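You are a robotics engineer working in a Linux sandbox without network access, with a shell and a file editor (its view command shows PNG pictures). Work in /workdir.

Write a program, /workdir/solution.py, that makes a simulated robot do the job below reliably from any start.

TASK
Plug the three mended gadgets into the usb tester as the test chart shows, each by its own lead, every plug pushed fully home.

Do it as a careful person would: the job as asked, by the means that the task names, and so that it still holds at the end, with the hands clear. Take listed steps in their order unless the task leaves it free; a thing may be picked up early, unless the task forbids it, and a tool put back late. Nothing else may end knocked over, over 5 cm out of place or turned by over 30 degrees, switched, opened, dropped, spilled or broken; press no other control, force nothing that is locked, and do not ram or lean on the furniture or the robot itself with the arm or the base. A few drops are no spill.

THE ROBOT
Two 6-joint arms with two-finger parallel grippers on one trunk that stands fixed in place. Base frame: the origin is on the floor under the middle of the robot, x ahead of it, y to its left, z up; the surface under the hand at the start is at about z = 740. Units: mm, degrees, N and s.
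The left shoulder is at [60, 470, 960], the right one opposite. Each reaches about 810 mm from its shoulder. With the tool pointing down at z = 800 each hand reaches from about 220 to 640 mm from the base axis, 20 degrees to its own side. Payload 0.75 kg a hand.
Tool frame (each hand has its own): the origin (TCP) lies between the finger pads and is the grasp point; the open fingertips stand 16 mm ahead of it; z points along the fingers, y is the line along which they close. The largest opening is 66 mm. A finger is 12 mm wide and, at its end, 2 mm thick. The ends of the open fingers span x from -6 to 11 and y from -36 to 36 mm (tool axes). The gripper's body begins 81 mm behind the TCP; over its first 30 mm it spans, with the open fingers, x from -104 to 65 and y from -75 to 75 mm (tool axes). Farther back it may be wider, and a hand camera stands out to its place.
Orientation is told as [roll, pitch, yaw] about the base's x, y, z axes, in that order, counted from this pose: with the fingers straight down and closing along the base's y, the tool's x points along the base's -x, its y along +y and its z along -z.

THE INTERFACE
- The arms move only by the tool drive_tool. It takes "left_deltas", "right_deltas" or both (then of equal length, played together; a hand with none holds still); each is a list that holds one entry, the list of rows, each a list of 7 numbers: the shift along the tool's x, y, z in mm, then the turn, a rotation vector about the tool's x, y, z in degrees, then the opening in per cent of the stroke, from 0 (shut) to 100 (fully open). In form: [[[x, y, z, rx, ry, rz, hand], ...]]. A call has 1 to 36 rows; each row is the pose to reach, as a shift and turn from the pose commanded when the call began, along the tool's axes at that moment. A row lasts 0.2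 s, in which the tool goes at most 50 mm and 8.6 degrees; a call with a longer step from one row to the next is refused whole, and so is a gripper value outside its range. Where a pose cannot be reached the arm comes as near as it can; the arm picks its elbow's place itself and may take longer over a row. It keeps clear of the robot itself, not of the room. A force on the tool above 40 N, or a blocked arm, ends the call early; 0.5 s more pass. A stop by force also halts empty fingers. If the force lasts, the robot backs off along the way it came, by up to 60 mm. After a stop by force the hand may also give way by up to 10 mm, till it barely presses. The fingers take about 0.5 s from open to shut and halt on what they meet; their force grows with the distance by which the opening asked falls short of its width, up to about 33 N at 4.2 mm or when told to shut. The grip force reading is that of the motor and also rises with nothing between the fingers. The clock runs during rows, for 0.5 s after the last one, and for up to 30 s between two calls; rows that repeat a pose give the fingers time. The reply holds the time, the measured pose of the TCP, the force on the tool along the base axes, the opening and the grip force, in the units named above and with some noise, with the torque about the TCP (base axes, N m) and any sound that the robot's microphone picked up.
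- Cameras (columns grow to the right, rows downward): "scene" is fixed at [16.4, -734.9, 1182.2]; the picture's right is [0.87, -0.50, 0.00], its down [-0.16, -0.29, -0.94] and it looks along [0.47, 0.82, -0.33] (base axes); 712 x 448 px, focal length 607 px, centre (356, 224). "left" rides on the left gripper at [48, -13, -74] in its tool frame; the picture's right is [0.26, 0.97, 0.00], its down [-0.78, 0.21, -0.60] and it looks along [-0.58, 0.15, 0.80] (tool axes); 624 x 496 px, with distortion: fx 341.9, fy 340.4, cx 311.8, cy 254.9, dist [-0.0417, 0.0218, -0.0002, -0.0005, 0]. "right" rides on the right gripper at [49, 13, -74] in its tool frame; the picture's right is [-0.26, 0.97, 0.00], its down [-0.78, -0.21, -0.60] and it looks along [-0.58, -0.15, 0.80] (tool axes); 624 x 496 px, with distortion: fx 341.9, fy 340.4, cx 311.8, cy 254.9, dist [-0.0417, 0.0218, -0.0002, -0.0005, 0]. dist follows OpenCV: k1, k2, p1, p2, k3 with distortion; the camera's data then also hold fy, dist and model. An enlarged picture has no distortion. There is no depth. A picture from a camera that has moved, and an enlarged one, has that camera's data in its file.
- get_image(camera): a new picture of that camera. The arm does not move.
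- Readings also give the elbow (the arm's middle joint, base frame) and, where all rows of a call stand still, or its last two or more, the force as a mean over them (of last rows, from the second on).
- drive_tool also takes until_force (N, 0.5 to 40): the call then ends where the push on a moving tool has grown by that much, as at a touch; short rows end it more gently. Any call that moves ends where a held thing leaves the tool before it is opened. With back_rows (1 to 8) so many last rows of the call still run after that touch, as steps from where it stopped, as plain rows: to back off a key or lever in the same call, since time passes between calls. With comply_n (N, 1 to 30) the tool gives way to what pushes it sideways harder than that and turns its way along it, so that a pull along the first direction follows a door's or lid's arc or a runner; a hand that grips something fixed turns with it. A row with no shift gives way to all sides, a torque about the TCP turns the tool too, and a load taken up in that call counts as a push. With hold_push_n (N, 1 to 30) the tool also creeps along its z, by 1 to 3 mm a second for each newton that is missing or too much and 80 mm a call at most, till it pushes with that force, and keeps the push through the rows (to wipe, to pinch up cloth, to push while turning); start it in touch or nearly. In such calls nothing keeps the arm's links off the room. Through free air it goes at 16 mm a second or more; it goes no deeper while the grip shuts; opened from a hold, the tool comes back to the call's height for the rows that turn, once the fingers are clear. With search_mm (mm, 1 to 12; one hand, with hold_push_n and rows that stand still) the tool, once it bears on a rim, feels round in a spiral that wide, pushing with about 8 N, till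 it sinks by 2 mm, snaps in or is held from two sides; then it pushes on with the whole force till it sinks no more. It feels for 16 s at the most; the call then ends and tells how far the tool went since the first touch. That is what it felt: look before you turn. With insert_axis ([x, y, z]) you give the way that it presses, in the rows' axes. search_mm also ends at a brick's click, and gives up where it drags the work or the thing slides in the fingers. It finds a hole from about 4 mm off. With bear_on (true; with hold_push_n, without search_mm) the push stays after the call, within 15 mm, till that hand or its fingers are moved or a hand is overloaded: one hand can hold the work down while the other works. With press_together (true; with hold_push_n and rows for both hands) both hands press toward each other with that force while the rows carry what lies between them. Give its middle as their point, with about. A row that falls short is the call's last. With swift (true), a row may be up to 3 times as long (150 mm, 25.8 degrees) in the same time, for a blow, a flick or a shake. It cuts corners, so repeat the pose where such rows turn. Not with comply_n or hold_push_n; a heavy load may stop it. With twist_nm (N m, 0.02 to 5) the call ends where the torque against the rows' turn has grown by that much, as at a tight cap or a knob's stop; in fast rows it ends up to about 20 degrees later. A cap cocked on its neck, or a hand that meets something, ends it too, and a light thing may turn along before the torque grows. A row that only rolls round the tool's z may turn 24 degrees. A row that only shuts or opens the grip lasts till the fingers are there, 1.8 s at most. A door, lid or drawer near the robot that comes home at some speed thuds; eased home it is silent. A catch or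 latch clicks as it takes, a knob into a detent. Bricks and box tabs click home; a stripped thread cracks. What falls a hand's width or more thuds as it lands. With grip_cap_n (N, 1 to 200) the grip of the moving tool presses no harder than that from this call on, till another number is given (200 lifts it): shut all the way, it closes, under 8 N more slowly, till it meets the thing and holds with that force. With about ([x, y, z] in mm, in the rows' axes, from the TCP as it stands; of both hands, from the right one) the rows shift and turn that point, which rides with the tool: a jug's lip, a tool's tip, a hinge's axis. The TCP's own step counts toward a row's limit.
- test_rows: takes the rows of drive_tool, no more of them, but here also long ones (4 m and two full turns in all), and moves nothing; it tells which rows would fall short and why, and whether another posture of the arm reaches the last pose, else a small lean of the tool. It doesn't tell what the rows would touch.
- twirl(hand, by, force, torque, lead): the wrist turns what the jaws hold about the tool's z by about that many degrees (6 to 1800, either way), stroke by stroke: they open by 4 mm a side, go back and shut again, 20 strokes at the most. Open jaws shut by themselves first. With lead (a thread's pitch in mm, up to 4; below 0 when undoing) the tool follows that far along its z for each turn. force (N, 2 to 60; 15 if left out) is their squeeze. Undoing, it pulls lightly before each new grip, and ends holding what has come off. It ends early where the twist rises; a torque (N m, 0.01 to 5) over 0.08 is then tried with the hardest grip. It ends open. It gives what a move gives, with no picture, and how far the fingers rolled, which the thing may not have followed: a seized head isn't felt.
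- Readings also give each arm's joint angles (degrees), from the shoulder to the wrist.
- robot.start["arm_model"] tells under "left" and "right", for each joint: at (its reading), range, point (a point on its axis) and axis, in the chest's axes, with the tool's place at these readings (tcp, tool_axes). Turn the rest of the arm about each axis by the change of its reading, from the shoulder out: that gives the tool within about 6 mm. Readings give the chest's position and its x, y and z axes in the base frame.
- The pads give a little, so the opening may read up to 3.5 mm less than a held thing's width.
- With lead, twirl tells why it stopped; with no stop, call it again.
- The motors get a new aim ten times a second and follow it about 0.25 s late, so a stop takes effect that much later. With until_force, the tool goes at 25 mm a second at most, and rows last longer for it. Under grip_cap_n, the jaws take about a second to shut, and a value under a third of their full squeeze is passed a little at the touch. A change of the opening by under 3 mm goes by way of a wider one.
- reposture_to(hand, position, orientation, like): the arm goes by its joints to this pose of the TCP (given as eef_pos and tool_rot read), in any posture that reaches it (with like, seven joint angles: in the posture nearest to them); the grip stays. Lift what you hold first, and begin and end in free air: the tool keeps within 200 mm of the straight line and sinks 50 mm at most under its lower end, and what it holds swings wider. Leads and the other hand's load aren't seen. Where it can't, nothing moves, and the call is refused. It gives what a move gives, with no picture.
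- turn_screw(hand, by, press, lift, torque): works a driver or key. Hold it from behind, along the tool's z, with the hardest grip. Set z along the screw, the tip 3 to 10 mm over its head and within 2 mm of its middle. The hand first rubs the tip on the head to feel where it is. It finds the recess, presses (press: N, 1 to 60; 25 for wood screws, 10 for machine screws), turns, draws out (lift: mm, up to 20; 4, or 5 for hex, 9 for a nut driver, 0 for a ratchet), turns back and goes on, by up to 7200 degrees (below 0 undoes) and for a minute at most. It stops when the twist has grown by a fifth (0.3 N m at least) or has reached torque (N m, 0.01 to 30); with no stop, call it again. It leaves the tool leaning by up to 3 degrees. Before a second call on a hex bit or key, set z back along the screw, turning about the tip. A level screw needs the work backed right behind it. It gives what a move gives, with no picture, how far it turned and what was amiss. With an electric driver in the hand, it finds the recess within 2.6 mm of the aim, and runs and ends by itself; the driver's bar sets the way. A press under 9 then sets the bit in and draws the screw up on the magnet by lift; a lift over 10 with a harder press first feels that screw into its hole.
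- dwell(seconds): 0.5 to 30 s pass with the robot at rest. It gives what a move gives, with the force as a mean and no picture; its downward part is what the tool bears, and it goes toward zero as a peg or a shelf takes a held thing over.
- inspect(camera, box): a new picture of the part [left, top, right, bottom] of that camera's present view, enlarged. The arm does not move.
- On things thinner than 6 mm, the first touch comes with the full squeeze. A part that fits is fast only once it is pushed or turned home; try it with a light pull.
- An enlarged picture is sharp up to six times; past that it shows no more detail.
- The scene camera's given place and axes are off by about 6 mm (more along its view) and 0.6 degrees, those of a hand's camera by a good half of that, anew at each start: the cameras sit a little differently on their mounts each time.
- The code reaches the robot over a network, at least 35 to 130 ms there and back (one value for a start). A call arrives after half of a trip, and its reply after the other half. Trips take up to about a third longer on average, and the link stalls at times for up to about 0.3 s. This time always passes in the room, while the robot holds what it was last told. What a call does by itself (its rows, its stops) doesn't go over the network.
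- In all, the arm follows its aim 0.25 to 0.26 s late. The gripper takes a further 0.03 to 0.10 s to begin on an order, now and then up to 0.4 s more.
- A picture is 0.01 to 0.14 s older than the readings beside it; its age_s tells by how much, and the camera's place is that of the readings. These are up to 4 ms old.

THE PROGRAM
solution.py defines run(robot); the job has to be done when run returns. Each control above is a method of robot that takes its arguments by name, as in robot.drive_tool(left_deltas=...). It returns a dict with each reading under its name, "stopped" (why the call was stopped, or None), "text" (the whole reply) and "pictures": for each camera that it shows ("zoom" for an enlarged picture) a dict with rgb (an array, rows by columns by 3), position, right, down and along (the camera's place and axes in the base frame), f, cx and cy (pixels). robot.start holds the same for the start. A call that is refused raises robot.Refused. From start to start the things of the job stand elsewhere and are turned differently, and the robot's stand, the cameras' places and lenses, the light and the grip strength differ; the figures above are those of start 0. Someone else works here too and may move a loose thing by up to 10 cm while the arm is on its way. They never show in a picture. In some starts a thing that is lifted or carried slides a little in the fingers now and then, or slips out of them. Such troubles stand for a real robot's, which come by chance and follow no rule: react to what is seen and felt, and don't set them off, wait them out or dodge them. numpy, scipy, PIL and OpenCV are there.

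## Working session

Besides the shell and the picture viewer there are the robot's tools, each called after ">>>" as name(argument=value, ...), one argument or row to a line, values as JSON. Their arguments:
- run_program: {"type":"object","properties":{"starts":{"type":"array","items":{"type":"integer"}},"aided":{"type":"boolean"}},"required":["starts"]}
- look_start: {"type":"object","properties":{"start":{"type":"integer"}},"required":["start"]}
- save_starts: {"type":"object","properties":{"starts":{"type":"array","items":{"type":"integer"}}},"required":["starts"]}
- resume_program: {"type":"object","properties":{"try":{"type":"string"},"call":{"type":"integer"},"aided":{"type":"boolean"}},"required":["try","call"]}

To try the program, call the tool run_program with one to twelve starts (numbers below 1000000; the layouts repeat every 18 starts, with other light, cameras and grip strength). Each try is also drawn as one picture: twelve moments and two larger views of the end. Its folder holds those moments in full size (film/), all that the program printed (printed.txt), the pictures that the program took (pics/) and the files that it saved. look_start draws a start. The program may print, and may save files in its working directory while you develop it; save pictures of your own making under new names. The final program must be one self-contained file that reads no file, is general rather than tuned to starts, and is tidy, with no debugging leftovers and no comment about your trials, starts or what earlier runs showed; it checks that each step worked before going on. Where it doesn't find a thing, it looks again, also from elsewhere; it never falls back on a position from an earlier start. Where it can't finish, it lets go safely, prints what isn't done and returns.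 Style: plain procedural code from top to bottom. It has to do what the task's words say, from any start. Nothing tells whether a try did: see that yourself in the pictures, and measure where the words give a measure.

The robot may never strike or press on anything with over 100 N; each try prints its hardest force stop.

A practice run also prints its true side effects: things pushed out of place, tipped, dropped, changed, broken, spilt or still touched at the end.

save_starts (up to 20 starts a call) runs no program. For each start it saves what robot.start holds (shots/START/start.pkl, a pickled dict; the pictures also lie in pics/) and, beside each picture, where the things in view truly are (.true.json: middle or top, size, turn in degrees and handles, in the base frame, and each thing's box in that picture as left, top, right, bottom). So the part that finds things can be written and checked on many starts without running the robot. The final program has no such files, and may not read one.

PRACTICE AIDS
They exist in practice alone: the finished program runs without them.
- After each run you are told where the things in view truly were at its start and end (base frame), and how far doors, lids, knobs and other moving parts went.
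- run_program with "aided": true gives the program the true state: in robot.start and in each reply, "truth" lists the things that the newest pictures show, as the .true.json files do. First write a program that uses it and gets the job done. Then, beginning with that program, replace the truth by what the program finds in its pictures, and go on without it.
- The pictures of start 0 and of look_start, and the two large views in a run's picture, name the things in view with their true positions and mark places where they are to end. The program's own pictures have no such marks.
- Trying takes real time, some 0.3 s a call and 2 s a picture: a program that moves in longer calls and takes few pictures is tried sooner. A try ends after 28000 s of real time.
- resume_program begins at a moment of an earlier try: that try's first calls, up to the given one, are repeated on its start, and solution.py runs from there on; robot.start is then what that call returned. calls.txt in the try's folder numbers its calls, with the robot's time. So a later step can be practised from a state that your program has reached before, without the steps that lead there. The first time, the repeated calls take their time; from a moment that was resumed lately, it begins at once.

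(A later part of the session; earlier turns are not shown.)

>>> run_program(
  starts=[16,17,18,19,20,21],
  aided=true,
)

```text
start 16: the program ran to its end; ended at 705 s after 313 calls; force stops 0; side effects: none; picture: runs/012_start16/film.png
truly, at the start (base frame, mm): white lead middle [288.0, -133.0, 754.0]; white small plug middle [289.0, 62.0, 757.0], turned 0.0 degrees; white usb plug middle [288.0, -329.0, 757.0], turned 180.0 degrees; orange lead middle [338.0, -163.0, 754.0]; orange usb plug middle [339.0, 48.0, 757.0], turned 0.0 degrees; orange small plug middle [338.0, -373.0, 757.0], turned 180.0 degrees; black lead middle [388.0, -143.0, 754.0]; black usb plug middle [389.0, 53.0, 757.0], turned 0.0 degrees; black round plug middle [388.0, -340.0, 758.0], turned 180.0 degrees; brown work board middle [423.0, -153.0, 752.0], turned -90.0 degrees; wooden night light middle [514.0, 74.0, 806.0], turned -90.0 degrees; usb tester middle [519.0, -92.0, 787.0], turned -90.0 degrees; pocket bug zapper middle [518.0, -259.0, 804.0], turned -90.0 degrees; blue battery pack middle [518.0, -380.0, 778.0], turned -90.0 degrees; folded blue shirt middle [391.0, -575.0, 771.0], turned -89.0 degrees; green football shirt middle [502.0, 267.0, 776.0]
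truly, at the end (base frame, mm): white lead middle [364.0, 27.0, 767.0]; white small plug middle [464.0, 76.0, 785.0], turned -95.0 degrees; white usb plug middle [465.0, -38.0, 784.0], turned -90.0 degrees; orange lead middle [368.0, -255.0, 766.0]; orange usb plug middle [465.0, -142.0, 785.0], turned -90.0 degrees; orange small plug middle [463.0, -378.0, 785.0], turned -94.0 degrees; black lead middle [374.0, -163.0, 767.0]; black usb plug middle [465.0, -90.0, 786.0], turned -91.0 degrees; black round plug middle [466.0, -258.0, 786.0], turned -90.0 degrees; blue battery pack middle [519.0, -379.0, 778.0], turned -90.0 degrees; folded blue shirt middle [391.0, -575.0, 771.0], turned -89.0 degrees; pocket bug zapper middle [520.0, -258.0, 804.0], turned -90.0 degrees; green football shirt middle [502.0, 267.0, 776.0]; folded blue shirt middle [390.0, -583.0, 750.0], turned -91.0 degrees; white wash tub middle [500.0, 265.0, 775.0], turned -90.0 degrees; brown work board middle [425.0, -153.0, 752.0], turned -90.0 degrees
black lead to port B: fake slip
black lead to port B: no hand gets the black usb plug to its socket
black lead to port B: fake slip
white lead to night light: fake slip
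white lead to night light: fake slip
All six plugs are home.

start 17: the program ran to its end; ended at 762 s after 324 calls; force stops 0; side effects: none; picture: runs/012_start17/film.png
truly, at the start (base frame, mm): white lead middle [307.0, -26.0, 754.0]; white small plug middle [304.0, 169.0, 757.0], turned 1.0 degrees; white usb plug middle [310.0, -223.0, 757.0], turned -179.0 degrees; orange lead middle [357.0, -56.0, 754.0]; orange usb plug middle [355.0, 156.0, 757.0], turned 1.0 degrees; orange small plug middle [360.0, -266.0, 757.0], turned -179.0 degrees; black lead middle [406.0, -35.0, 754.0]; black usb plug middle [405.0, 162.0, 757.0], turned 1.0 degrees; black round plug middle [410.0, -232.0, 758.0], turned -179.0 degrees; wooden night light middle [529.0, 185.0, 806.0], turned -89.0 degrees; usb tester middle [536.0, 19.0, 787.0], turned -89.0 degrees; brown work board middle [442.0, -44.0, 752.0], turned -89.0 degrees; pocket bug zapper middle [539.0, -148.0, 804.0], turned -89.0 degrees; blue battery pack middle [540.0, -269.0, 778.0], turned -89.0 degrees; green football shirt middle [502.0, 367.0, 776.0]; white wash tub middle [500.0, 365.0, 775.0], turned -90.0 degrees
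truly, at the end (base frame, mm): white lead middle [380.0, 131.0, 769.0]; white small plug middle [481.0, 184.0, 786.0], turned -89.0 degrees; white usb plug middle [483.0, 69.0, 786.0], turned -89.0 degrees; orange lead middle [390.0, -151.0, 768.0]; orange usb plug middle [485.0, -34.0, 786.0], turned -89.0 degrees; orange small plug middle [486.0, -269.0, 785.0], turned -90.0 degrees; black lead middle [391.0, -61.0, 768.0]; black usb plug middle [484.0, 18.0, 786.0], turned -90.0 degrees; folded blue shirt middle [391.0, -475.0, 771.0], turned -89.0 degrees; folded blue shirt middle [390.0, -483.0, 750.0], turned -91.0 degrees; green football shirt middle [502.0, 367.0, 776.0]; white wash tub middle [500.0, 365.0, 775.0], turned -90.0 degrees; blue battery pack middle [542.0, -269.0, 778.0], turned -89.0 degrees; wooden night light middle [532.0, 184.0, 806.0], turned -89.0 degrees; pocket bug zapper middle [541.0, -148.0, 804.0], turned -90.0 degrees; red football shirt middle [668.0, -468.0, 776.0]
black lead to zapper: fake slip
black lead to zapper: fake slip
orange lead to battery: fake slip
orange lead to port C: fake slip
orange lead to port C: the plug doesn't go fully home
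All six plugs are home.

start 18: the program ran to its end; ended at 620 s after 291 calls; force stops 0; side effects: none; picture: runs/012_start18/film.png
truly, at the start (base frame, mm): white lead middle [356.0, -33.0, 754.0]; white small plug middle [353.0, 162.0, 757.0], turned 1.0 degrees; white usb plug middle [358.0, -230.0, 757.0], turned -179.0 degrees; orange lead middle [405.0, -63.0, 754.0]; orange usb plug middle [403.0, 149.0, 757.0], turned 1.0 degrees; orange small plug middle [409.0, -273.0, 757.0], turned -179.0 degrees; black lead middle [455.0, -41.0, 754.0]; black usb plug middle [453.0, 155.0, 757.0], turned 1.0 degrees; black round plug middle [459.0, -238.0, 758.0], turned -179.0 degrees; brown work board middle [491.0, -51.0, 752.0], turned -89.0 degrees; usb tester middle [585.0, 12.0, 787.0], turned -89.0 degrees; wooden night light middle [578.0, 178.0, 806.0], turned -89.0 degrees; pocket bug zapper middle [587.0, -155.0, 804.0], turned -89.0 degrees; blue battery pack middle [589.0, -276.0, 778.0], turned -89.0 degrees; green football shirt middle [552.0, 367.0, 776.0]; white wash tub middle [550.0, 365.0, 775.0], turned -90.0 degrees
truly, at the end (base frame, mm): white lead middle [428.0, 125.0, 768.0]; white small plug middle [528.0, 177.0, 786.0], turned -90.0 degrees; white usb plug middle [530.0, 62.0, 785.0], turned -89.0 degrees; orange lead middle [439.0, -157.0, 767.0]; orange usb plug middle [533.0, -41.0, 785.0], turned -88.0 degrees; orange small plug middle [535.0, -276.0, 785.0], turned -89.0 degrees; black lead middle [438.0, -73.0, 768.0]; black usb plug middle [532.0, 10.0, 786.0], turned -89.0 degrees; black round plug middle [534.0, -156.0, 786.0], turned -89.0 degrees; folded blue shirt middle [441.0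, -475.0, 771.0], turned -89.0 degrees; folded blue shirt middle [440.0, -483.0, 750.0], turned -91.0 degrees; green football shirt middle [552.0, 367.0, 776.0]; white wash tub middle [550.0, 365.0, 775.0], turned -90.0 degrees; blue battery pack middle [591.0, -276.0, 778.0], turned -89.0 degrees; wooden night light middle [579.0, 178.0, 806.0], turned -89.0 degrees; pocket bug zapper middle [589.0, -155.0, 804.0], turned -89.0 degrees
black lead to port B: fake slip
black lead to port B: fake slip
orange lead to battery: fake slip
orange lead to battery: fake slip
All six plugs are home.

start 19: the program ran to its end; ended at 823 s after 356 calls; force stops 0; side effects: none; picture: runs/012_start19/film.png
truly, at the start (base frame, mm): white lead middle [317.0, 24.0, 754.0]; white small plug middle [319.0, 219.0, 757.0], turned -1.0 degrees; white usb plug middle [315.0, -173.0, 757.0], turned 179.0 degrees; orange lead middle [366.0, -7.0, 754.0]; orange usb plug middle [368.0, 205.0, 757.0], turned -1.0 degrees; orange small plug middle [364.0, -217.0, 757.0], turned 179.0 degrees; black lead middle [416.0, 13.0, 754.0]; black usb plug middle [419.0, 209.0, 757.0], turned -1.0 degrees; black round plug middle [415.0, -184.0, 758.0], turned 179.0 degrees; brown work board middle [451.0, 2.0, 752.0], turned -91.0 degrees; usb tester middle [547.0, 63.0, 787.0], turned -91.0 degrees; wooden night light middle [544.0, 229.0, 806.0], turned -91.0 degrees; pocket bug zapper middle [545.0, -104.0, 804.0], turned -91.0 degrees; blue battery pack middle [544.0, -225.0, 778.0], turned -91.0 degrees; green football shirt middle [502.0, 417.0, 776.0]; folded blue shirt middle [391.0, -425.0, 771.0], turned -89.0 degrees
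truly, at the end (base frame, mm): white lead middle [376.0, 101.0, 763.0]; white small plug middle [494.0, 229.0, 786.0], turned -91.0 degrees; white usb plug middle [318.0, -83.0, 757.0], turned 172.0 degrees; orange lead middle [397.0, -100.0, 767.0]; orange usb plug middle [493.0, 11.0, 786.0], turned -90.0 degrees; black lead middle [398.0, -20.0, 768.0]; black usb plug middle [494.0, 63.0, 786.0], turned -90.0 degrees; folded blue shirt middle [391.0, -425.0, 771.0], turned -89.0 degrees; folded blue shirt middle [390.0, -433.0, 750.0], turned -91.0 degrees; green football shirt middle [502.0, 417.0, 776.0]; white wash tub middle [500.0, 415.0, 775.0], turned -90.0 degrees; wooden night light middle [545.0, 229.0, 806.0], turned -91.0 degrees; blue battery pack middle [546.0, -225.0, 778.0], turned -91.0 degrees; pocket bug zapper middle [547.0, -103.0, 804.0], turned -91.0 degrees; red football shirt middle [668.0, -417.0, 776.0]; yellow wash tub middle [670.0, -415.0, 775.0], turned -90.0 degrees
black lead to port B: fake slip
orange lead to battery: fake slip
white lead to night light: fake slip
white lead to port A: the white usb plug doesn't lie where it was seen
white lead to port A: the white usb plug doesn't lie where it was seen
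white lead to port A: the white usb plug doesn't lie where it was seen
white lead to port A: the white usb plug doesn't lie where it was seen
white lead to port A: the white usb plug doesn't lie where it was seen
checking night light: the left camera doesn't make out the board
checking port B: the left camera doesn't make out the board
white lead to port A: the white usb plug doesn't lie where it was seen
white lead to port A: the white usb plug doesn't lie where it was seen
white lead to port A: the white usb plug doesn't lie where it was seen
white lead to port A: the white usb plug doesn't lie where it was seen
white lead to port A: the white usb plug doesn't lie where it was seen
checking night light: the left camera doesn't make out the board
checking port B: the left camera doesn't make out the board
white lead to port A: the white usb plug doesn't lie where it was seen
white lead to port A: the white usb plug doesn't lie where it was seen
white lead to port A: the white usb plug doesn't lie where it was seen
white lead to port A: the white usb plug doesn't lie where it was seen
white lead to port A: the white usb plug doesn't lie where it was seen
checking night light: the left camera doesn't make out the board
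checking port B: the left camera doesn't make out the board
Not done: white lead to port A

start 20: the program ran to its end; ended at 609 s after 260 calls; force stops 0; side effects: none; picture: runs/012_start20/film.png
truly, at the start (base frame, mm): white lead middle [274.0, -38.0, 754.0]; white small plug middle [273.0, 158.0, 757.0], turned 0.0 degrees; white usb plug middle [276.0, -234.0, 757.0], turned -180.0 degrees; orange lead middle [324.0, -67.0, 754.0]; orange usb plug middle [323.0, 144.0, 757.0], turned 0.0 degrees; orange small plug middle [326.0, -277.0, 757.0], turned -180.0 degrees; black lead middle [374.0, -47.0, 754.0]; black usb plug middle [373.0, 150.0, 757.0], turned 0.0 degrees; black round plug middle [376.0, -244.0, 758.0], turned -180.0 degrees; pocket bug zapper middle [505.0, -161.0, 804.0], turned -90.0 degrees; blue battery pack middle [506.0, -282.0, 778.0], turned -90.0 degrees; usb tester middle [504.0, 6.0, 787.0], turned -90.0 degrees; brown work board middle [410.0, -57.0, 752.0], turned -90.0 degrees; wooden night light middle [498.0, 172.0, 806.0], turned -90.0 degrees; folded blue shirt middle [341.0, -475.0, 771.0], turned -89.0 degrees; folded blue shirt middle [340.0, -483.0, 750.0], turned -91.0 degrees
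truly, at the end (base frame, mm): white lead middle [348.0, 119.0, 768.0]; white small plug middle [448.0, 172.0, 785.0], turned -91.0 degrees; white usb plug middle [450.0, 56.0, 786.0], turned -89.0 degrees; orange lead middle [357.0, -163.0, 767.0]; orange usb plug middle [452.0, -47.0, 786.0], turned -89.0 degrees; orange small plug middle [452.0, -282.0, 785.0], turned -90.0 degrees; black lead middle [359.0, -68.0, 768.0]; black usb plug middle [451.0, 5.0, 786.0], turned -91.0 degrees; black round plug middle [452.0, -161.0, 786.0], turned -90.0 degrees; folded blue shirt middle [341.0, -475.0, 771.0], turned -89.0 degrees; folded blue shirt middle [340.0, -483.0, 750.0], turned -91.0 degrees; green football shirt middle [452.0, 367.0, 776.0]; white wash tub middle [450.0, 365.0, 775.0], turned -90.0 degrees; blue battery pack middle [508.0, -282.0, 778.0], turned -90.0 degrees; wooden night light middle [499.0, 172.0, 806.0], turned -89.0 degrees; pocket bug zapper middle [507.0, -161.0, 804.0], turned -90.0 degrees
orange lead to battery: fake slip
orange lead to port C: fake slip
white lead to night light: fake slip
All six plugs are home.

start 21: the program ran to its end; ended at 611 s after 265 calls; force stops 0; side effects: none; picture: runs/012_start21/film.png
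truly, at the start (base frame, mm): white lead middle [314.0, -31.0, 754.0]; white small plug middle [317.0, 165.0, 757.0], turned -1.0 degrees; white usb plug middle [311.0, -227.0, 757.0], turned 179.0 degrees; orange lead middle [363.0, -61.0, 754.0]; orange usb plug middle [366.0, 150.0, 757.0], turned -1.0 degrees; orange small plug middle [361.0, -271.0, 757.0], turned 179.0 degrees; black lead middle [413.0, -42.0, 754.0]; black usb plug middle [417.0, 155.0, 757.0], turned -1.0 degrees; black round plug middle [411.0, -239.0, 758.0], turned 179.0 degrees; brown work board middle [449.0, -52.0, 752.0], turned -91.0 degrees; pocket bug zapper middle [542.0, -159.0, 804.0], turned -91.0 degrees; usb tester middle [544.0, 8.0, 787.0], turned -91.0 degrees; wooden night light middle [542.0, 174.0, 806.0], turned -91.0 degrees; blue battery pack middle [540.0, -280.0, 778.0], turned -91.0 degrees
truly, at the end (base frame, mm): white lead middle [391.0, 127.0, 768.0]; white small plug middle [492.0, 175.0, 785.0], turned -94.0 degrees; white usb plug middle [493.0, 61.0, 786.0], turned -91.0 degrees; orange lead middle [393.0, -153.0, 768.0]; orange usb plug middle [490.0, -42.0, 786.0], turned -90.0 degrees; orange small plug middle [485.0, -278.0, 785.0], turned -91.0 degrees; black lead middle [393.0, -73.0, 767.0]; black usb plug middle [492.0, 10.0, 785.0], turned -91.0 degrees; black round plug middle [488.0, -157.0, 786.0], turned -91.0 degrees; folded blue shirt middle [391.0, -475.0, 771.0], turned -89.0 degrees; folded blue shirt middle [390.0, -483.0, 750.0], turned -91.0 degrees; green football shirt middle [502.0, 367.0, 776.0]; white wash tub middle [500.0, 365.0, 775.0], turned -90.0 degrees; blue battery pack middle [541.0, -279.0, 778.0], turned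 -91.0 degrees; pocket bug zapper middle [544.0, -158.0, 804.0], turned -91.0 degrees; wooden night light middle [544.0, 174.0, 806.0], turned -91.0 degrees
black lead to port B: fake slip
white lead to night light: fake slip
All six plugs are home.
```

```bash
cd /workdir && ls && ls runs | tail -20 && wc -l src/*.py && cat build.sh && ls runs/012_start19 && ls runs/012_start19/pics | head -5; ls runs/012_start19/pics | wc -l
```

```text
__pycache__
build.sh
dev
pics
runs
shots
solution.py
src
src_v1
start0
v
009_start0
009_start14
009_start2
009_start5
010_start3
010_start6
011_start10
011_start11
011_start12
011_start13
011_start15
011_start7
011_start8
011_start9
012_start16
012_start17
012_start18
012_start19
012_start20
012_start21
   77 src/a_head.py
  314 src/b_vision.py
  128 src/c_arms.py
  236 src/d_look.py
   84 src/e_plan.py
  350 src/f_job.py
 1189 total
#!/bin/bash
# build.sh            -> clean solution.py (lines tagged #DEV removed)
# build.sh files...   -> dev solution.py with those files appended ; dev/core.py is always the clean one
cd /workdir; cat src/[a-z]_*.py | grep -v '#DEV$' > dev/core.py
if [ $# = 0 ]; then cp dev/core.py solution.py; else cat src/[a-z]_*.py "$@" > solution.py; fi
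python3 -m py_compile solution.py
calls.txt
film
film.png
log.pkl
log.txt
pics
printed.txt
solution.py
000_left.json
000_left.png
000_right.json
000_right.png
000_scene.json
266
```

```bash
cd /workdir && cat src/a_head.py src/b_vision.py
```

```text
"""Plugs the three gadgets into the usb tester.

Lengths are in mm, angles in degrees, poses are 4x4 matrices. The board frame has its origin in the middle of the
work board's top, x toward the devices, y to the left and z up. A plug's frame has x toward its metal tip.
"""
import cv2
import numpy as np
from numpy.linalg import inv, norm
from scipy.spatial.transform import Rotation

RANDOM = np.random.default_rng(0)
TABLE_Z = 740
HANDS = ('left', 'right')
BOARD, WOOD, DARK, LIGHT, BLUE, ORANGE, OTHER = range(7)
OUTLINE, RIDGE, STEP = range(3)

# Devices: middle y, half width, depth, height, corner radius, material. All their fronts lie in one plane.
DEVICES = {'tester': (62.05, 84.8, 80, 69.5, 2.5, DARK), 'night light': (228.2, 35.1, 70, 45.9, 4, WOOD),
           'zapper': (-104.9, 39, 80, 62, 10, LIGHT), 'battery': (-225.9, 37.4, 80, 51.5, 4, BLUE)}
FRONT, SOCKET_Z = 55, 33.5
# Sockets: device, y, kind of plug.
SOCKETS = {'port A': ('tester', 114.3, 'usb'), 'port B': ('tester', 62.05, 'usb'), 'port C': ('tester', 9.8, 'usb'),
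           'night light': ('night light', 228.2, 'small'), 'zapper': ('zapper', -104.9, 'round'),
           'battery': ('battery', -225.9, 'small')}
HOLES = {'usb': (6.6, 2.78), 'small': (4.76, 1.71), 'round': (3.2, 3.2)}
# Plugs: the body's width and height; the metal tip's length, width and height, and its length up to its chamfer.
PLUGS = {'usb': (16, 11, 9, 12, 4.5, 7), 'small': (13, 10, 6, 8.3, 2.5, 5.3), 'round': (12, 12, 10, 5.5, 5.5, 7.6)}
HALF_BODY, CORNER, SLEEVE = 14, 2.05, (3.57, 2.57, 10)
OPEN, CARRY_Z, LONGEST_REACH, PLAY, HARDEST_PUSH = 34, 62, 590, 1.25, 33
COLOURS = {'black': DARK, 'orange': ORANGE, 'white': LIGHT}
# The test chart: each lead's colour, its gadget and its port.
CHART = {'black': ('zapper', 'port B'), 'orange': ('battery', 'port C'), 'white': ('night light', 'port A')}
ENDS = [(colour, socket) for colour, sockets in CHART.items() for socket in sockets]


# ---------------------------------------------------------------- geometry

def pose(rotation=np.eye(3), position=(0, 0, 0)):
    T = np.eye(4)
    T[:3, :3], T[:3, 3] = rotation, position
    return T


def shift(x=0, y=0, z=0):
    return pose(position=(x, y, z))


def turn(roll=0, pitch=0, yaw=0):
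    return pose(Rotation.from_euler('xyz', [roll, pitch, yaw], degrees=True).as_matrix())


def twist(d):
    return pose(Rotation.from_rotvec(d[3:], degrees=True).as_matrix(), d[:3])


def untwist(T):
    return np.r_[T[:3, 3], Rotation.from_matrix(T[:3, :3]).as_rotvec(degrees=True)]


def difference(A, B):
    """The shift and the turn that lead from B to A, along the axes that both are given in."""
    return np.r_[A[:3, 3] - B[:3, 3], untwist(A @ inv(B))[3:]]


def apply(T, points):
    return np.asarray(points, float) @ T[:3, :3].T + T[:3, 3]


def unit(a):
    return a / np.maximum(norm(a, axis=-1, keepdims=True), 1e-9)


def heading(T):
    return np.degrees(np.arctan2(T[1, 0], T[0, 0]))


DOWN = turn(pitch=180)


# ---------------------------------------------------------------- pictures

def make_view(picture):
    """A picture without distortion, with its camera's pose as read and maps of what its pixels may show."""
    rgb, f = picture['rgb'], picture['f']
    centre = np.array([picture['cx'], picture['cy']]) - 0.5
    if 'dist' in picture:
        lens, plain = (np.array([[f, 0, centre[0]], [0, fy, centre[1]], [0, 0, 1]]) for fy in (picture['fy'], f))
        maps = cv2.initUndistortRectifyMap(lens, np.array(picture['dist'], float), None, plain, rgb.shape[1::-1],
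                                           cv2.CV_32FC1)
        rgb = cv2.remap(rgb, *maps, cv2.INTER_CUBIC, borderMode=cv2.BORDER_REPLICATE)
    rgb = rgb.astype(np.float32)
    axes = Rotation.from_matrix(np.c_[picture['right'], picture['down'], picture['along']]).as_matrix()
    return {'rgb': rgb, 'f': f, 'centre': centre, 'camera': pose(axes, picture['position']),
            'log': cv2.GaussianBlur(np.log(rgb + 12), (0, 0), 0.7), 'materials': materials(rgb),
            'free': np.ones(rgb.shape[:2], np.float32)}


def project(view, points):
    return view['centre'] + view['f'] * points[..., :2] / np.maximum(points[..., 2:], 1)


def rays(view, pixels):
    return np.c_[(pixels - view['centre']) / view['f'], np.ones(len(pixels))]


def sample(image, pixels, border=cv2.BORDER_CONSTANT):
    shape = pixels.shape[:-1]
    grid = pixels.astype(np.float32).reshape(-1, shape[-1], 2)
    return cv2.remap(image, grid, None, cv2.INTER_LINEAR, borderMode=border).reshape(shape + image.shape[2:])


def ramp(x, low, high):
    return np.clip((x - low) / (high - low), 0, 1)


def materials(rgb):
    """How well each pixel fits each material. The brown board sets the colour balance and the brightness."""
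    soft = cv2.GaussianBlur(rgb, (0, 0), 1)
    log = np.log(soft + 4)
    red, yellow, light = log[..., 0] - log[..., 1], log[..., 1] - log[..., 2], soft.mean(2) / 90
    brown = (red > 0.25) & (red < 0.62) & (yellow > 0) & (yellow < 0.35) & (light > 0.35)
    if brown.sum() > 500:
        red, yellow = red - np.median(red[brown]) + 0.43, yellow - np.median(yellow[brown]) + 0.16
        light = light / np.median(light[brown])

    def near(red0, yellow0, red_spread, yellow_spread):
        return np.exp(-((red - red0) / red_spread) ** 4 - ((yellow - yellow0) / yellow_spread) ** 4)

    lit = ramp(light, 0.35, 0.5)
    board = near(0.43, 0.15, 0.17, 0.17) * lit
    dark = ramp(light, 1.2, 0.85) * ramp(abs(red), 0.35, 0.25) * ramp(yellow, 0.35, 0.25)
    return np.dstack([board, near(0.24, 0.52, 0.2, 0.25) * lit, dark, near(0, 0.03, 0.17, 0.2) * ramp(light, 0.9, 1.2),
                      ramp(red, -0.2, -0.35), ramp(red, 0.3, 0.42) * ramp(yellow, 0.32, 0.44) * lit,
                      (1 - board) / 2]).astype(np.float32)


# ---------------------------------------------------------------- models
# An edge is a table with a row for each point on it: the point, the step to the next one, two normals, a radius, the
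# kind and the material. An OUTLINE is a rounded corner between the faces with those normals and shows where it is
# the silhouette. A RIDGE is a thin light line and a STEP a rise in brightness along the second normal, both in a
# face with the first normal.

def line(start, end, normal, second, kind, material, radius=0, pitch=1.0):
    start, span = np.array(start, float), np.subtract(end, start)
    count = max(2, int(norm(span) / pitch))
    part = (np.arange(count) + 0.5) / count
    return np.c_[start + np.outer(part, span), np.tile(np.r_[span / count, normal, second], (count, 1)),
                 np.interp(part, [0, 1], np.broadcast_to(radius, 2)), np.tile([kind, material], (count, 1))]


def block(low, high, radius, material, axes=(0, 1, 2), pitch=1.0):
    """The outlines of a rounded block that run along the given axes."""
    core, axis, edges = np.array([np.add(low, radius), np.subtract(high, radius)]), np.eye(3), []
    for k in axes:
        i, j = (k + 1) % 3, (k + 2) % 3
        for a, b in np.ndindex(2, 2):
            corner = core[a, i] * axis[i] + core[b, j] * axis[j]
            edges.append(line(corner + core[0, k] * axis[k], corner + core[1, k] * axis[k], (2 * a - 1) * axis[i],
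                              (2 * b - 1) * axis[j], OUTLINE, material, radius, pitch))
    return np.vstack(edges)


def hole_edges(kind):
    """The rim of a socket, in the frame of a plug whose tip touches it."""
    width, height = HOLES[kind]
    if kind == 'round':
        outward = [np.array([0, np.cos(a), np.sin(a)]) for a in np.arange(16) * np.pi / 8]
        sides = [(n * width, np.cross(n, [0.5, 0, 0]), n) for n in outward]
    else:
        sides = [((0, 0, s * height), (0, width - 0.7, 0), (0, 0, s)) for s in (-1, 1)]
        sides += [((0, s * width, 0), (0, 0, height - 0.7), (0, s, 0)) for s in (-1, 1)]
    return np.vstack([line(np.subtract(middle, half), np.add(middle, half), (-1, 0, 0), n, STEP, DARK, pitch=0.3)
                      for middle, half, n in sides])


def placed(edges, T):
    edges = edges.copy()
    edges[:, :12] = (edges[:, :12].reshape(-1, 4, 3) @ T[:3, :3].T).reshape(-1, 12)
    edges[:, :3] += T[:3, 3]
    return edges


def board_model():
    """The board with its grid, its cleats and its devices: edges and solid blocks."""
    up, blocks = (0, 0, 1), []
    edges = [line((x, -277, 0), (x, 277, 0), up, (1, 0, 0), RIDGE, BOARD, 0.3) for x in np.arange(-3, 4) * 49.6 - 5.9]
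    edges += [line((-167, y, 0), (167, y, 0), up, (0, 1, 0), RIDGE, BOARD, 0.3) for y in np.arange(-5, 6) * 49.6 + 5]
    for start, end, (x, y) in (((-167.5, -277, 0), (-167.5, 277, 0), (-0.02, 0)),
                               ((-167.5, 277, 0), (167.5, 277, 0), (0, 0.02)),
                               ((-167.5, -277, 0), (167.5, -277, 0), (0, -0.02))):
        edges.append(line(start, end, (x, y, 1), (x, y, -1), OUTLINE, BOARD))
    for y, half, depth, height, radius, material in DEVICES.values():
        middle = FRONT + depth / 2
        blocks += [((FRONT, y - half, -radius), (FRONT + depth, y + half, height), radius, material),
                   ((FRONT - 8.6, y - 22.1, 0), (FRONT - 1.25, y + 22.1, 12), 1, WOOD),
                   ((middle - 22, y - half - 8.6, 0), (middle + 22, y - half - 1.25, 12), 1, WOOD),
                   ((middle - 22, y + half + 1.25, 0), (middle + 22, y + half + 8.6, 12), 1, WOOD)]
    edges += [block(*b, axes=(2,) if b[3] == LIGHT else (0, 1, 2)) for b in blocks]
    edges += [placed(hole_edges(kind), shift(FRONT, y, SOCKET_Z)) for _, y, kind in SOCKETS.values()]
    blocks += [((-167.5, -277, -12), (167.5, 277, 0), 0, BOARD), ((55, -145, 90), (135, -65, 105), 0, LIGHT),
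               ((66, 204, 50), (114, 252, 105), 0, LIGHT)]
    low, high, _, material = (np.array(column) for column in zip(*blocks))
    return {'edges': np.vstack(edges), 'low': low + 0.5, 'high': high - 0.5, 'material': material}


def plug_model(kind, material):
    """A plug's body, its sleeve and its metal tip: for each the points whose hull it is, and its material."""
    width, height, _, tip_width, tip_height, length = PLUGS[kind]
    around, up = np.meshgrid(np.radians(np.arange(0.1, 360, 10)), np.radians(np.arange(-89.9, 91, 15)))
    ball = np.c_[np.sin(up.ravel()), (np.cos(up) * np.cos(around)).ravel(), (np.cos(up) * np.sin(around)).ravel()]
    ring = np.c_[np.zeros(36), np.cos(around[0]), np.sin(around[0])]
    body = np.sign(ball) * (np.array([HALF_BODY, width / 2, height / 2]) - CORNER) + CORNER * ball
    sleeve = np.vstack([ring * SLEEVE[0] - [HALF_BODY, 0, 0], ring * SLEEVE[1] - [HALF_BODY + SLEEVE[2], 0, 0]])
    section = (ring if kind == 'round' else np.sign(ring)) * [0, tip_width / 2, tip_height / 2]
    tip = np.vstack([section + [HALF_BODY, 0, 0], section + [HALF_BODY + length, 0, 0]])
    return {'parts': [(sleeve, material), (body, material), (tip, OTHER)]}


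def finger_model(hand, gap):
    """The edges of the two fingertips in the tool frame."""
    edges = []
    corners = ([(12.2, 12.5, -10), (7.1, 0.2, 16.4), (-3.3, -0.1, 16.4), (-8.2, 0.9, -10)],
               [(12.3, 11.4, -10), (6.9, 0.3, 16.2), (-3.4, 0.2, 16.2), (-8.2, -0.1, -10)])
    for side, finger in zip((-1, 1) if hand == 'left' else (1, -1), corners):
        outer, near, far, inner = (np.array(finger) + [0, gap / 2, 0]) * [1, side, 1]
        edges += [line(near + (outer - near) * 0.08, outer, (1, 0, -1), (0.3, side, 0.6), STEP, DARK),
                  line(near + (far - near) * 0.2, near + (far - near) * 0.8, (0, -side, 0), (0, 0, 1), STEP, DARK, 0, 0.6),
                  line(far + (inner - far) * 0.08, inner, (0, -side, 0), (-1, 0, 0), STEP, DARK)]
    return {'edges': np.vstack(edges)}


def finger_mask(view, mount, gap, grow):
    """1 where the fingers don't hide the view."""
    free = np.ones(view['rgb'].shape[:2], np.uint8)
    parts = ([(7, 0, 16), (-3.4, 0, 16), (7, 1, 16), (-3.4, 1, 16), (18, 0, -42), (18, 24, -42), (-17, 0, -55),
              (-17, 20, -55)],
             [(18, 0, -42), (18, 22, -42), (29, 0, -54), (29, 22, -54), (26, 0, -64), (26, 22, -64), (-17, 0, -55),
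              (-17, 22, -55)])
    for side in (-1, 1):
        for part in parts:
            pixels = project(view, apply(inv(mount), (np.array(part) + [0, gap / 2, 0]) * [1, side, 1]))
            cv2.fillConvexPoly(free, cv2.convexHull(np.rint(pixels).astype(np.int32)), 0)
    return cv2.erode(free, np.ones((2 * grow + 1, 2 * grow + 1), np.uint8)).astype(np.float32)


WORK = board_model()


# ---------------------------------------------------------------- fitting a model to a picture

def cast(model, eye, directions):
    """How far each ray goes till it meets a block, and that block's number."""
    directions = np.where(abs(directions) < 1e-9, 1e-9, directions)[:, None]
    a, b = (model['low'] - eye) / directions, (model['high'] - eye) / directions
    near, far = np.minimum(a, b).max(2), np.maximum(a, b).min(2)
    distance = np.where((near < far) & (near > 0), near, np.inf)
    return distance.min(1), distance.argmin(1)


def search(score, spread, count, rounds):
    """The offset with the best score, by drawing offsets again and again round the best ones so far."""
    mean, shape = np.zeros(len(spread)), np.diag(spread)
    for k in range(rounds):
        offsets = mean + RANDOM.standard_normal((count * (4 if k == 0 else 1), len(spread))) @ shape.T
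        offsets[0] = mean
        best = offsets[np.argsort(-score(offsets))[:count // 10]]
        step, mean = best.mean(0) - mean, best.mean(0)
        shape = np.linalg.cholesky(1.2 * np.cov(best.T) + np.diag(0.03 * spread) ** 2 + 0.3 * np.outer(step, step))
    return mean


def moved(offsets, points):
    rotations = Rotation.from_rotvec(offsets[:, 3:], degrees=True).as_matrix()
    return points @ rotations.transpose(0, 2, 1) + offsets[:, None, :3]


def visible_edges(view, model, X, spacing):
    """Edge points in view, about spacing pixels apart: the points, their pixels, outward normals there, their rows."""
    edges, eye = model['edges'], inv(X)[:3, 3]
    points, step, first, second = (edges[:, k:k + 3] for k in (0, 3, 6, 9))
    outline = edges[:, 13] == OUTLINE
    outward = unit(np.cross(step, points - eye))
    outward *= np.where((outward * (second + first * outline[:, None])).sum(1) < 0, -1, 1)[:, None]
    shown = np.where(outline, np.minimum((outward * first).sum(1), (outward * second).sum(1)) >= 0,
                     (unit(eye - points) * first).sum(1) > 0.1)
    points = points + outward * (edges[:, 12] * outline)[:, None]
    pixels = project(view, apply(X, points))
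    shown &= (apply(X, points)[:, 2] > 20) & (pixels > 3).all(1) & (pixels + 4 < view['free'].shape[::-1]).all(1)
    rows = np.flatnonzero(shown)
    along = project(view, apply(X, points[rows] + step[rows])) - pixels[rows]
    keep = np.diff(np.cumsum(np.minimum(norm(along, axis=1), spacing)) // spacing, prepend=0) > 0
    if 'low' in model:
        sight = points[rows[keep]] - eye
        keep[keep] = cast(model, eye, unit(sight))[0] > norm(sight, axis=1) - 0.5
    rows, normals = rows[keep], unit(along[keep])[:, ::-1] * [1, -1]
    ahead = project(view, apply(X, points[rows] + outward[rows])) - pixels[rows]
    return points[rows], pixels[rows], normals * np.sign((ahead * normals).sum(1))[:, None], edges[rows, 12:]


def visible_outlines(view, model, X, spacing):
    """The same for a model made of convex parts, each of which hides those listed after it."""
    found, hulls = [], []
    for corners, material in model['parts']:
        hull = cv2.convexHull(project(view, apply(X, corners)).astype(np.float32), returnPoints=False)[:, 0]
        corners = corners[np.r_[hull, hull[0]]]
        outline = project(view, apply(X, corners))
        way = np.r_[0, np.cumsum(norm(np.diff(outline, axis=0), axis=1))]
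        outward, places = unit(np.diff(outline, axis=0))[:, ::-1] * [1, -1], np.arange(0.1, way[-1], spacing)
        points = np.array([np.interp(places, way, column) for column in corners.T]).T
        pixels, normals = project(view, apply(X, points)), outward[np.searchsorted(way, places) - 1]
        shown = (pixels > 3).all(1) & (pixels + 4 < view['free'].shape[::-1]).all(1)
        for other, sides in hulls:
            shown &= ((pixels[:, None] - other) * sides).sum(2).max(1) > 2
        hulls.append((outline[:-1], outward))
        found.append(np.c_[points, pixels, normals, np.tile([0, OUTLINE, material], (len(points), 1))][shown])
    return np.split(np.vstack(found), [3, 5, 7], axis=1)


def saturate(x, half):
    return np.maximum(x, 0) ** 2 / (np.maximum(x, 0) ** 2 + half ** 2)


def edge_candidates(view, model, X, reach, spacing):
    """For each edge point in view the four places within reach along its normal that look most like it."""
    points, pixels, normals, traits = (visible_outlines if 'parts' in model else visible_edges)(view, model, X, spacing)
    if len(points) < 6:
        return None
    kind, material, row, pad = traits[:, 1:2], traits[:, 2:].astype(int), np.arange(len(points))[:, None], 8
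    steps = np.arange(-reach - pad, reach + pad + 1)
    path = pixels[:, None] + steps[:, None] * normals[:, None]
    aside = (normals[:, ::-1] * [1, -1] * np.where(kind == RIDGE, 0.3, 0.12) * spacing)[:, None]
    colour = sum(sample(view['log'], path + k * aside, cv2.BORDER_REPLICATE) for k in range(-2, 3)) / 5
    fits = sample(view['materials'], path)[row, np.arange(len(steps)), material]
    free, light = sample(view['free'], path) > 0.99, colour.mean(2)

    def at(profile, offset):
        return profile[row, np.arange(pad, len(steps) - pad) + offset]

    slope = at(colour, 1) - at(colour, -1)
    side = np.clip(np.rint(traits[:, 0] * view['f'] / apply(X, points)[:, 2] + 1.8), 2, pad).astype(int)[:, None]
    strength = np.select([kind == OUTLINE, kind == RIDGE],
                         [norm(slope, axis=2), at(light, 0) - (at(light, -side) + at(light, side)) / 2], slope.mean(2))
    ridge = at(light, 0) - np.maximum(at(light, -side), at(light, side))
    on_board = np.minimum(at(fits, -side), at(fits, side)) * np.minimum(at(fits, -pad), at(fits, pad))
    worth = np.select([kind == OUTLINE, kind == RIDGE],
                      [saturate(strength, 0.12) * (0.15 + 0.85 * at(fits, -3)) * (1 - 0.6 * at(fits, 3)),
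                       saturate(ridge, 0.008) * (1 - saturate(ridge, 0.15)) * on_board], saturate(strength, 0.1))
    free = at(free, -3) & at(free, 3)
    before, peak, after = strength[:, :-2], strength[:, 1:-1], strength[:, 2:]
    worth = (worth * free)[:, 1:-1] * ((peak > before) & (peak >= after))
    offsets = steps[pad + 1:-pad - 1] + 0.5 * (before - after) / np.minimum(before - 2 * peak + after, -1e-9)
    best = np.argsort(-worth, axis=1)[:, :4]
    worth, offsets = worth[row, best], np.where(worth[row, best] > 0, offsets[row, best], 0)
    use = free[:, reach] | (worth[:, 0] > 0.1)
    return (points[use], pixels[use], normals[use], offsets[use], worth[use]) if use.sum() >= 6 else None


def fit(view, model, guess, spread, pivot=None, reaches=(30, 8, 4), spacing=8, noise=1.5):
    """Moves a model (its pose in the camera's frame) till its edges lie on the picture's.

    It shifts along and turns about the pivot's axes, by about spread at most. Gives the pose, the share of the edge
    points that were found, their number and the uncertainty that is left.
    """
    spread, pivot = np.array(spread, float), guess if pivot is None else pivot
    result = {'pose': guess, 'share': 0, 'count': 0, 'doubt': spread}
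    for reach in reaches:
        X = result['pose']
        found = edge_candidates(view, model, X, reach, spacing)
        if found is None:
            break
        points, pixels, normals, offsets, worth = found
        nudged = apply(pivot, moved(np.eye(6) * 0.01, apply(inv(pivot) @ X, points)))
        slopes = ((project(view, nudged) - pixels) * normals).sum(2).T / 0.01
        so_far, step, width = untwist(inv(pivot) @ X @ inv(guess) @ pivot), np.zeros(6), max(1, reach / 8)

        def score(steps):
            miss = ((steps @ slopes.T)[..., None] - offsets).astype(np.float32) / width
            return (worth / (1 + miss * miss)).max(2).sum(1) - noise * (((steps + so_far) / spread) ** 2).sum(1) / 2

        if reach > 10:
            step = search(score, spread, 200, 8)
        for tolerance in np.geomspace(width, 0.7, 8):
            miss = offsets - (slopes @ step)[:, None]
            weight = worth * np.exp(-0.5 * (miss / tolerance) ** 2)
            weight /= (weight.sum(1, keepdims=True) + 0.25) * noise ** 2
            certainty = slopes.T @ (slopes * weight.sum(1)[:, None]) + np.diag(spread ** -2)
            step = step + np.linalg.solve(certainty, slopes.T @ (weight * miss).sum(1) - (step + so_far) / spread ** 2)
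        hits = (worth * (abs(offsets - (slopes @ step)[:, None]) < 1.3)).max(1)
        result = {'pose': pivot @ twist(step) @ inv(pivot) @ X, 'share': hits.mean(), 'count': hits.sum(),
                  'doubt': np.sqrt(np.diag(inv(certainty))), 'points': points, 'hits': hits}
    return result
```

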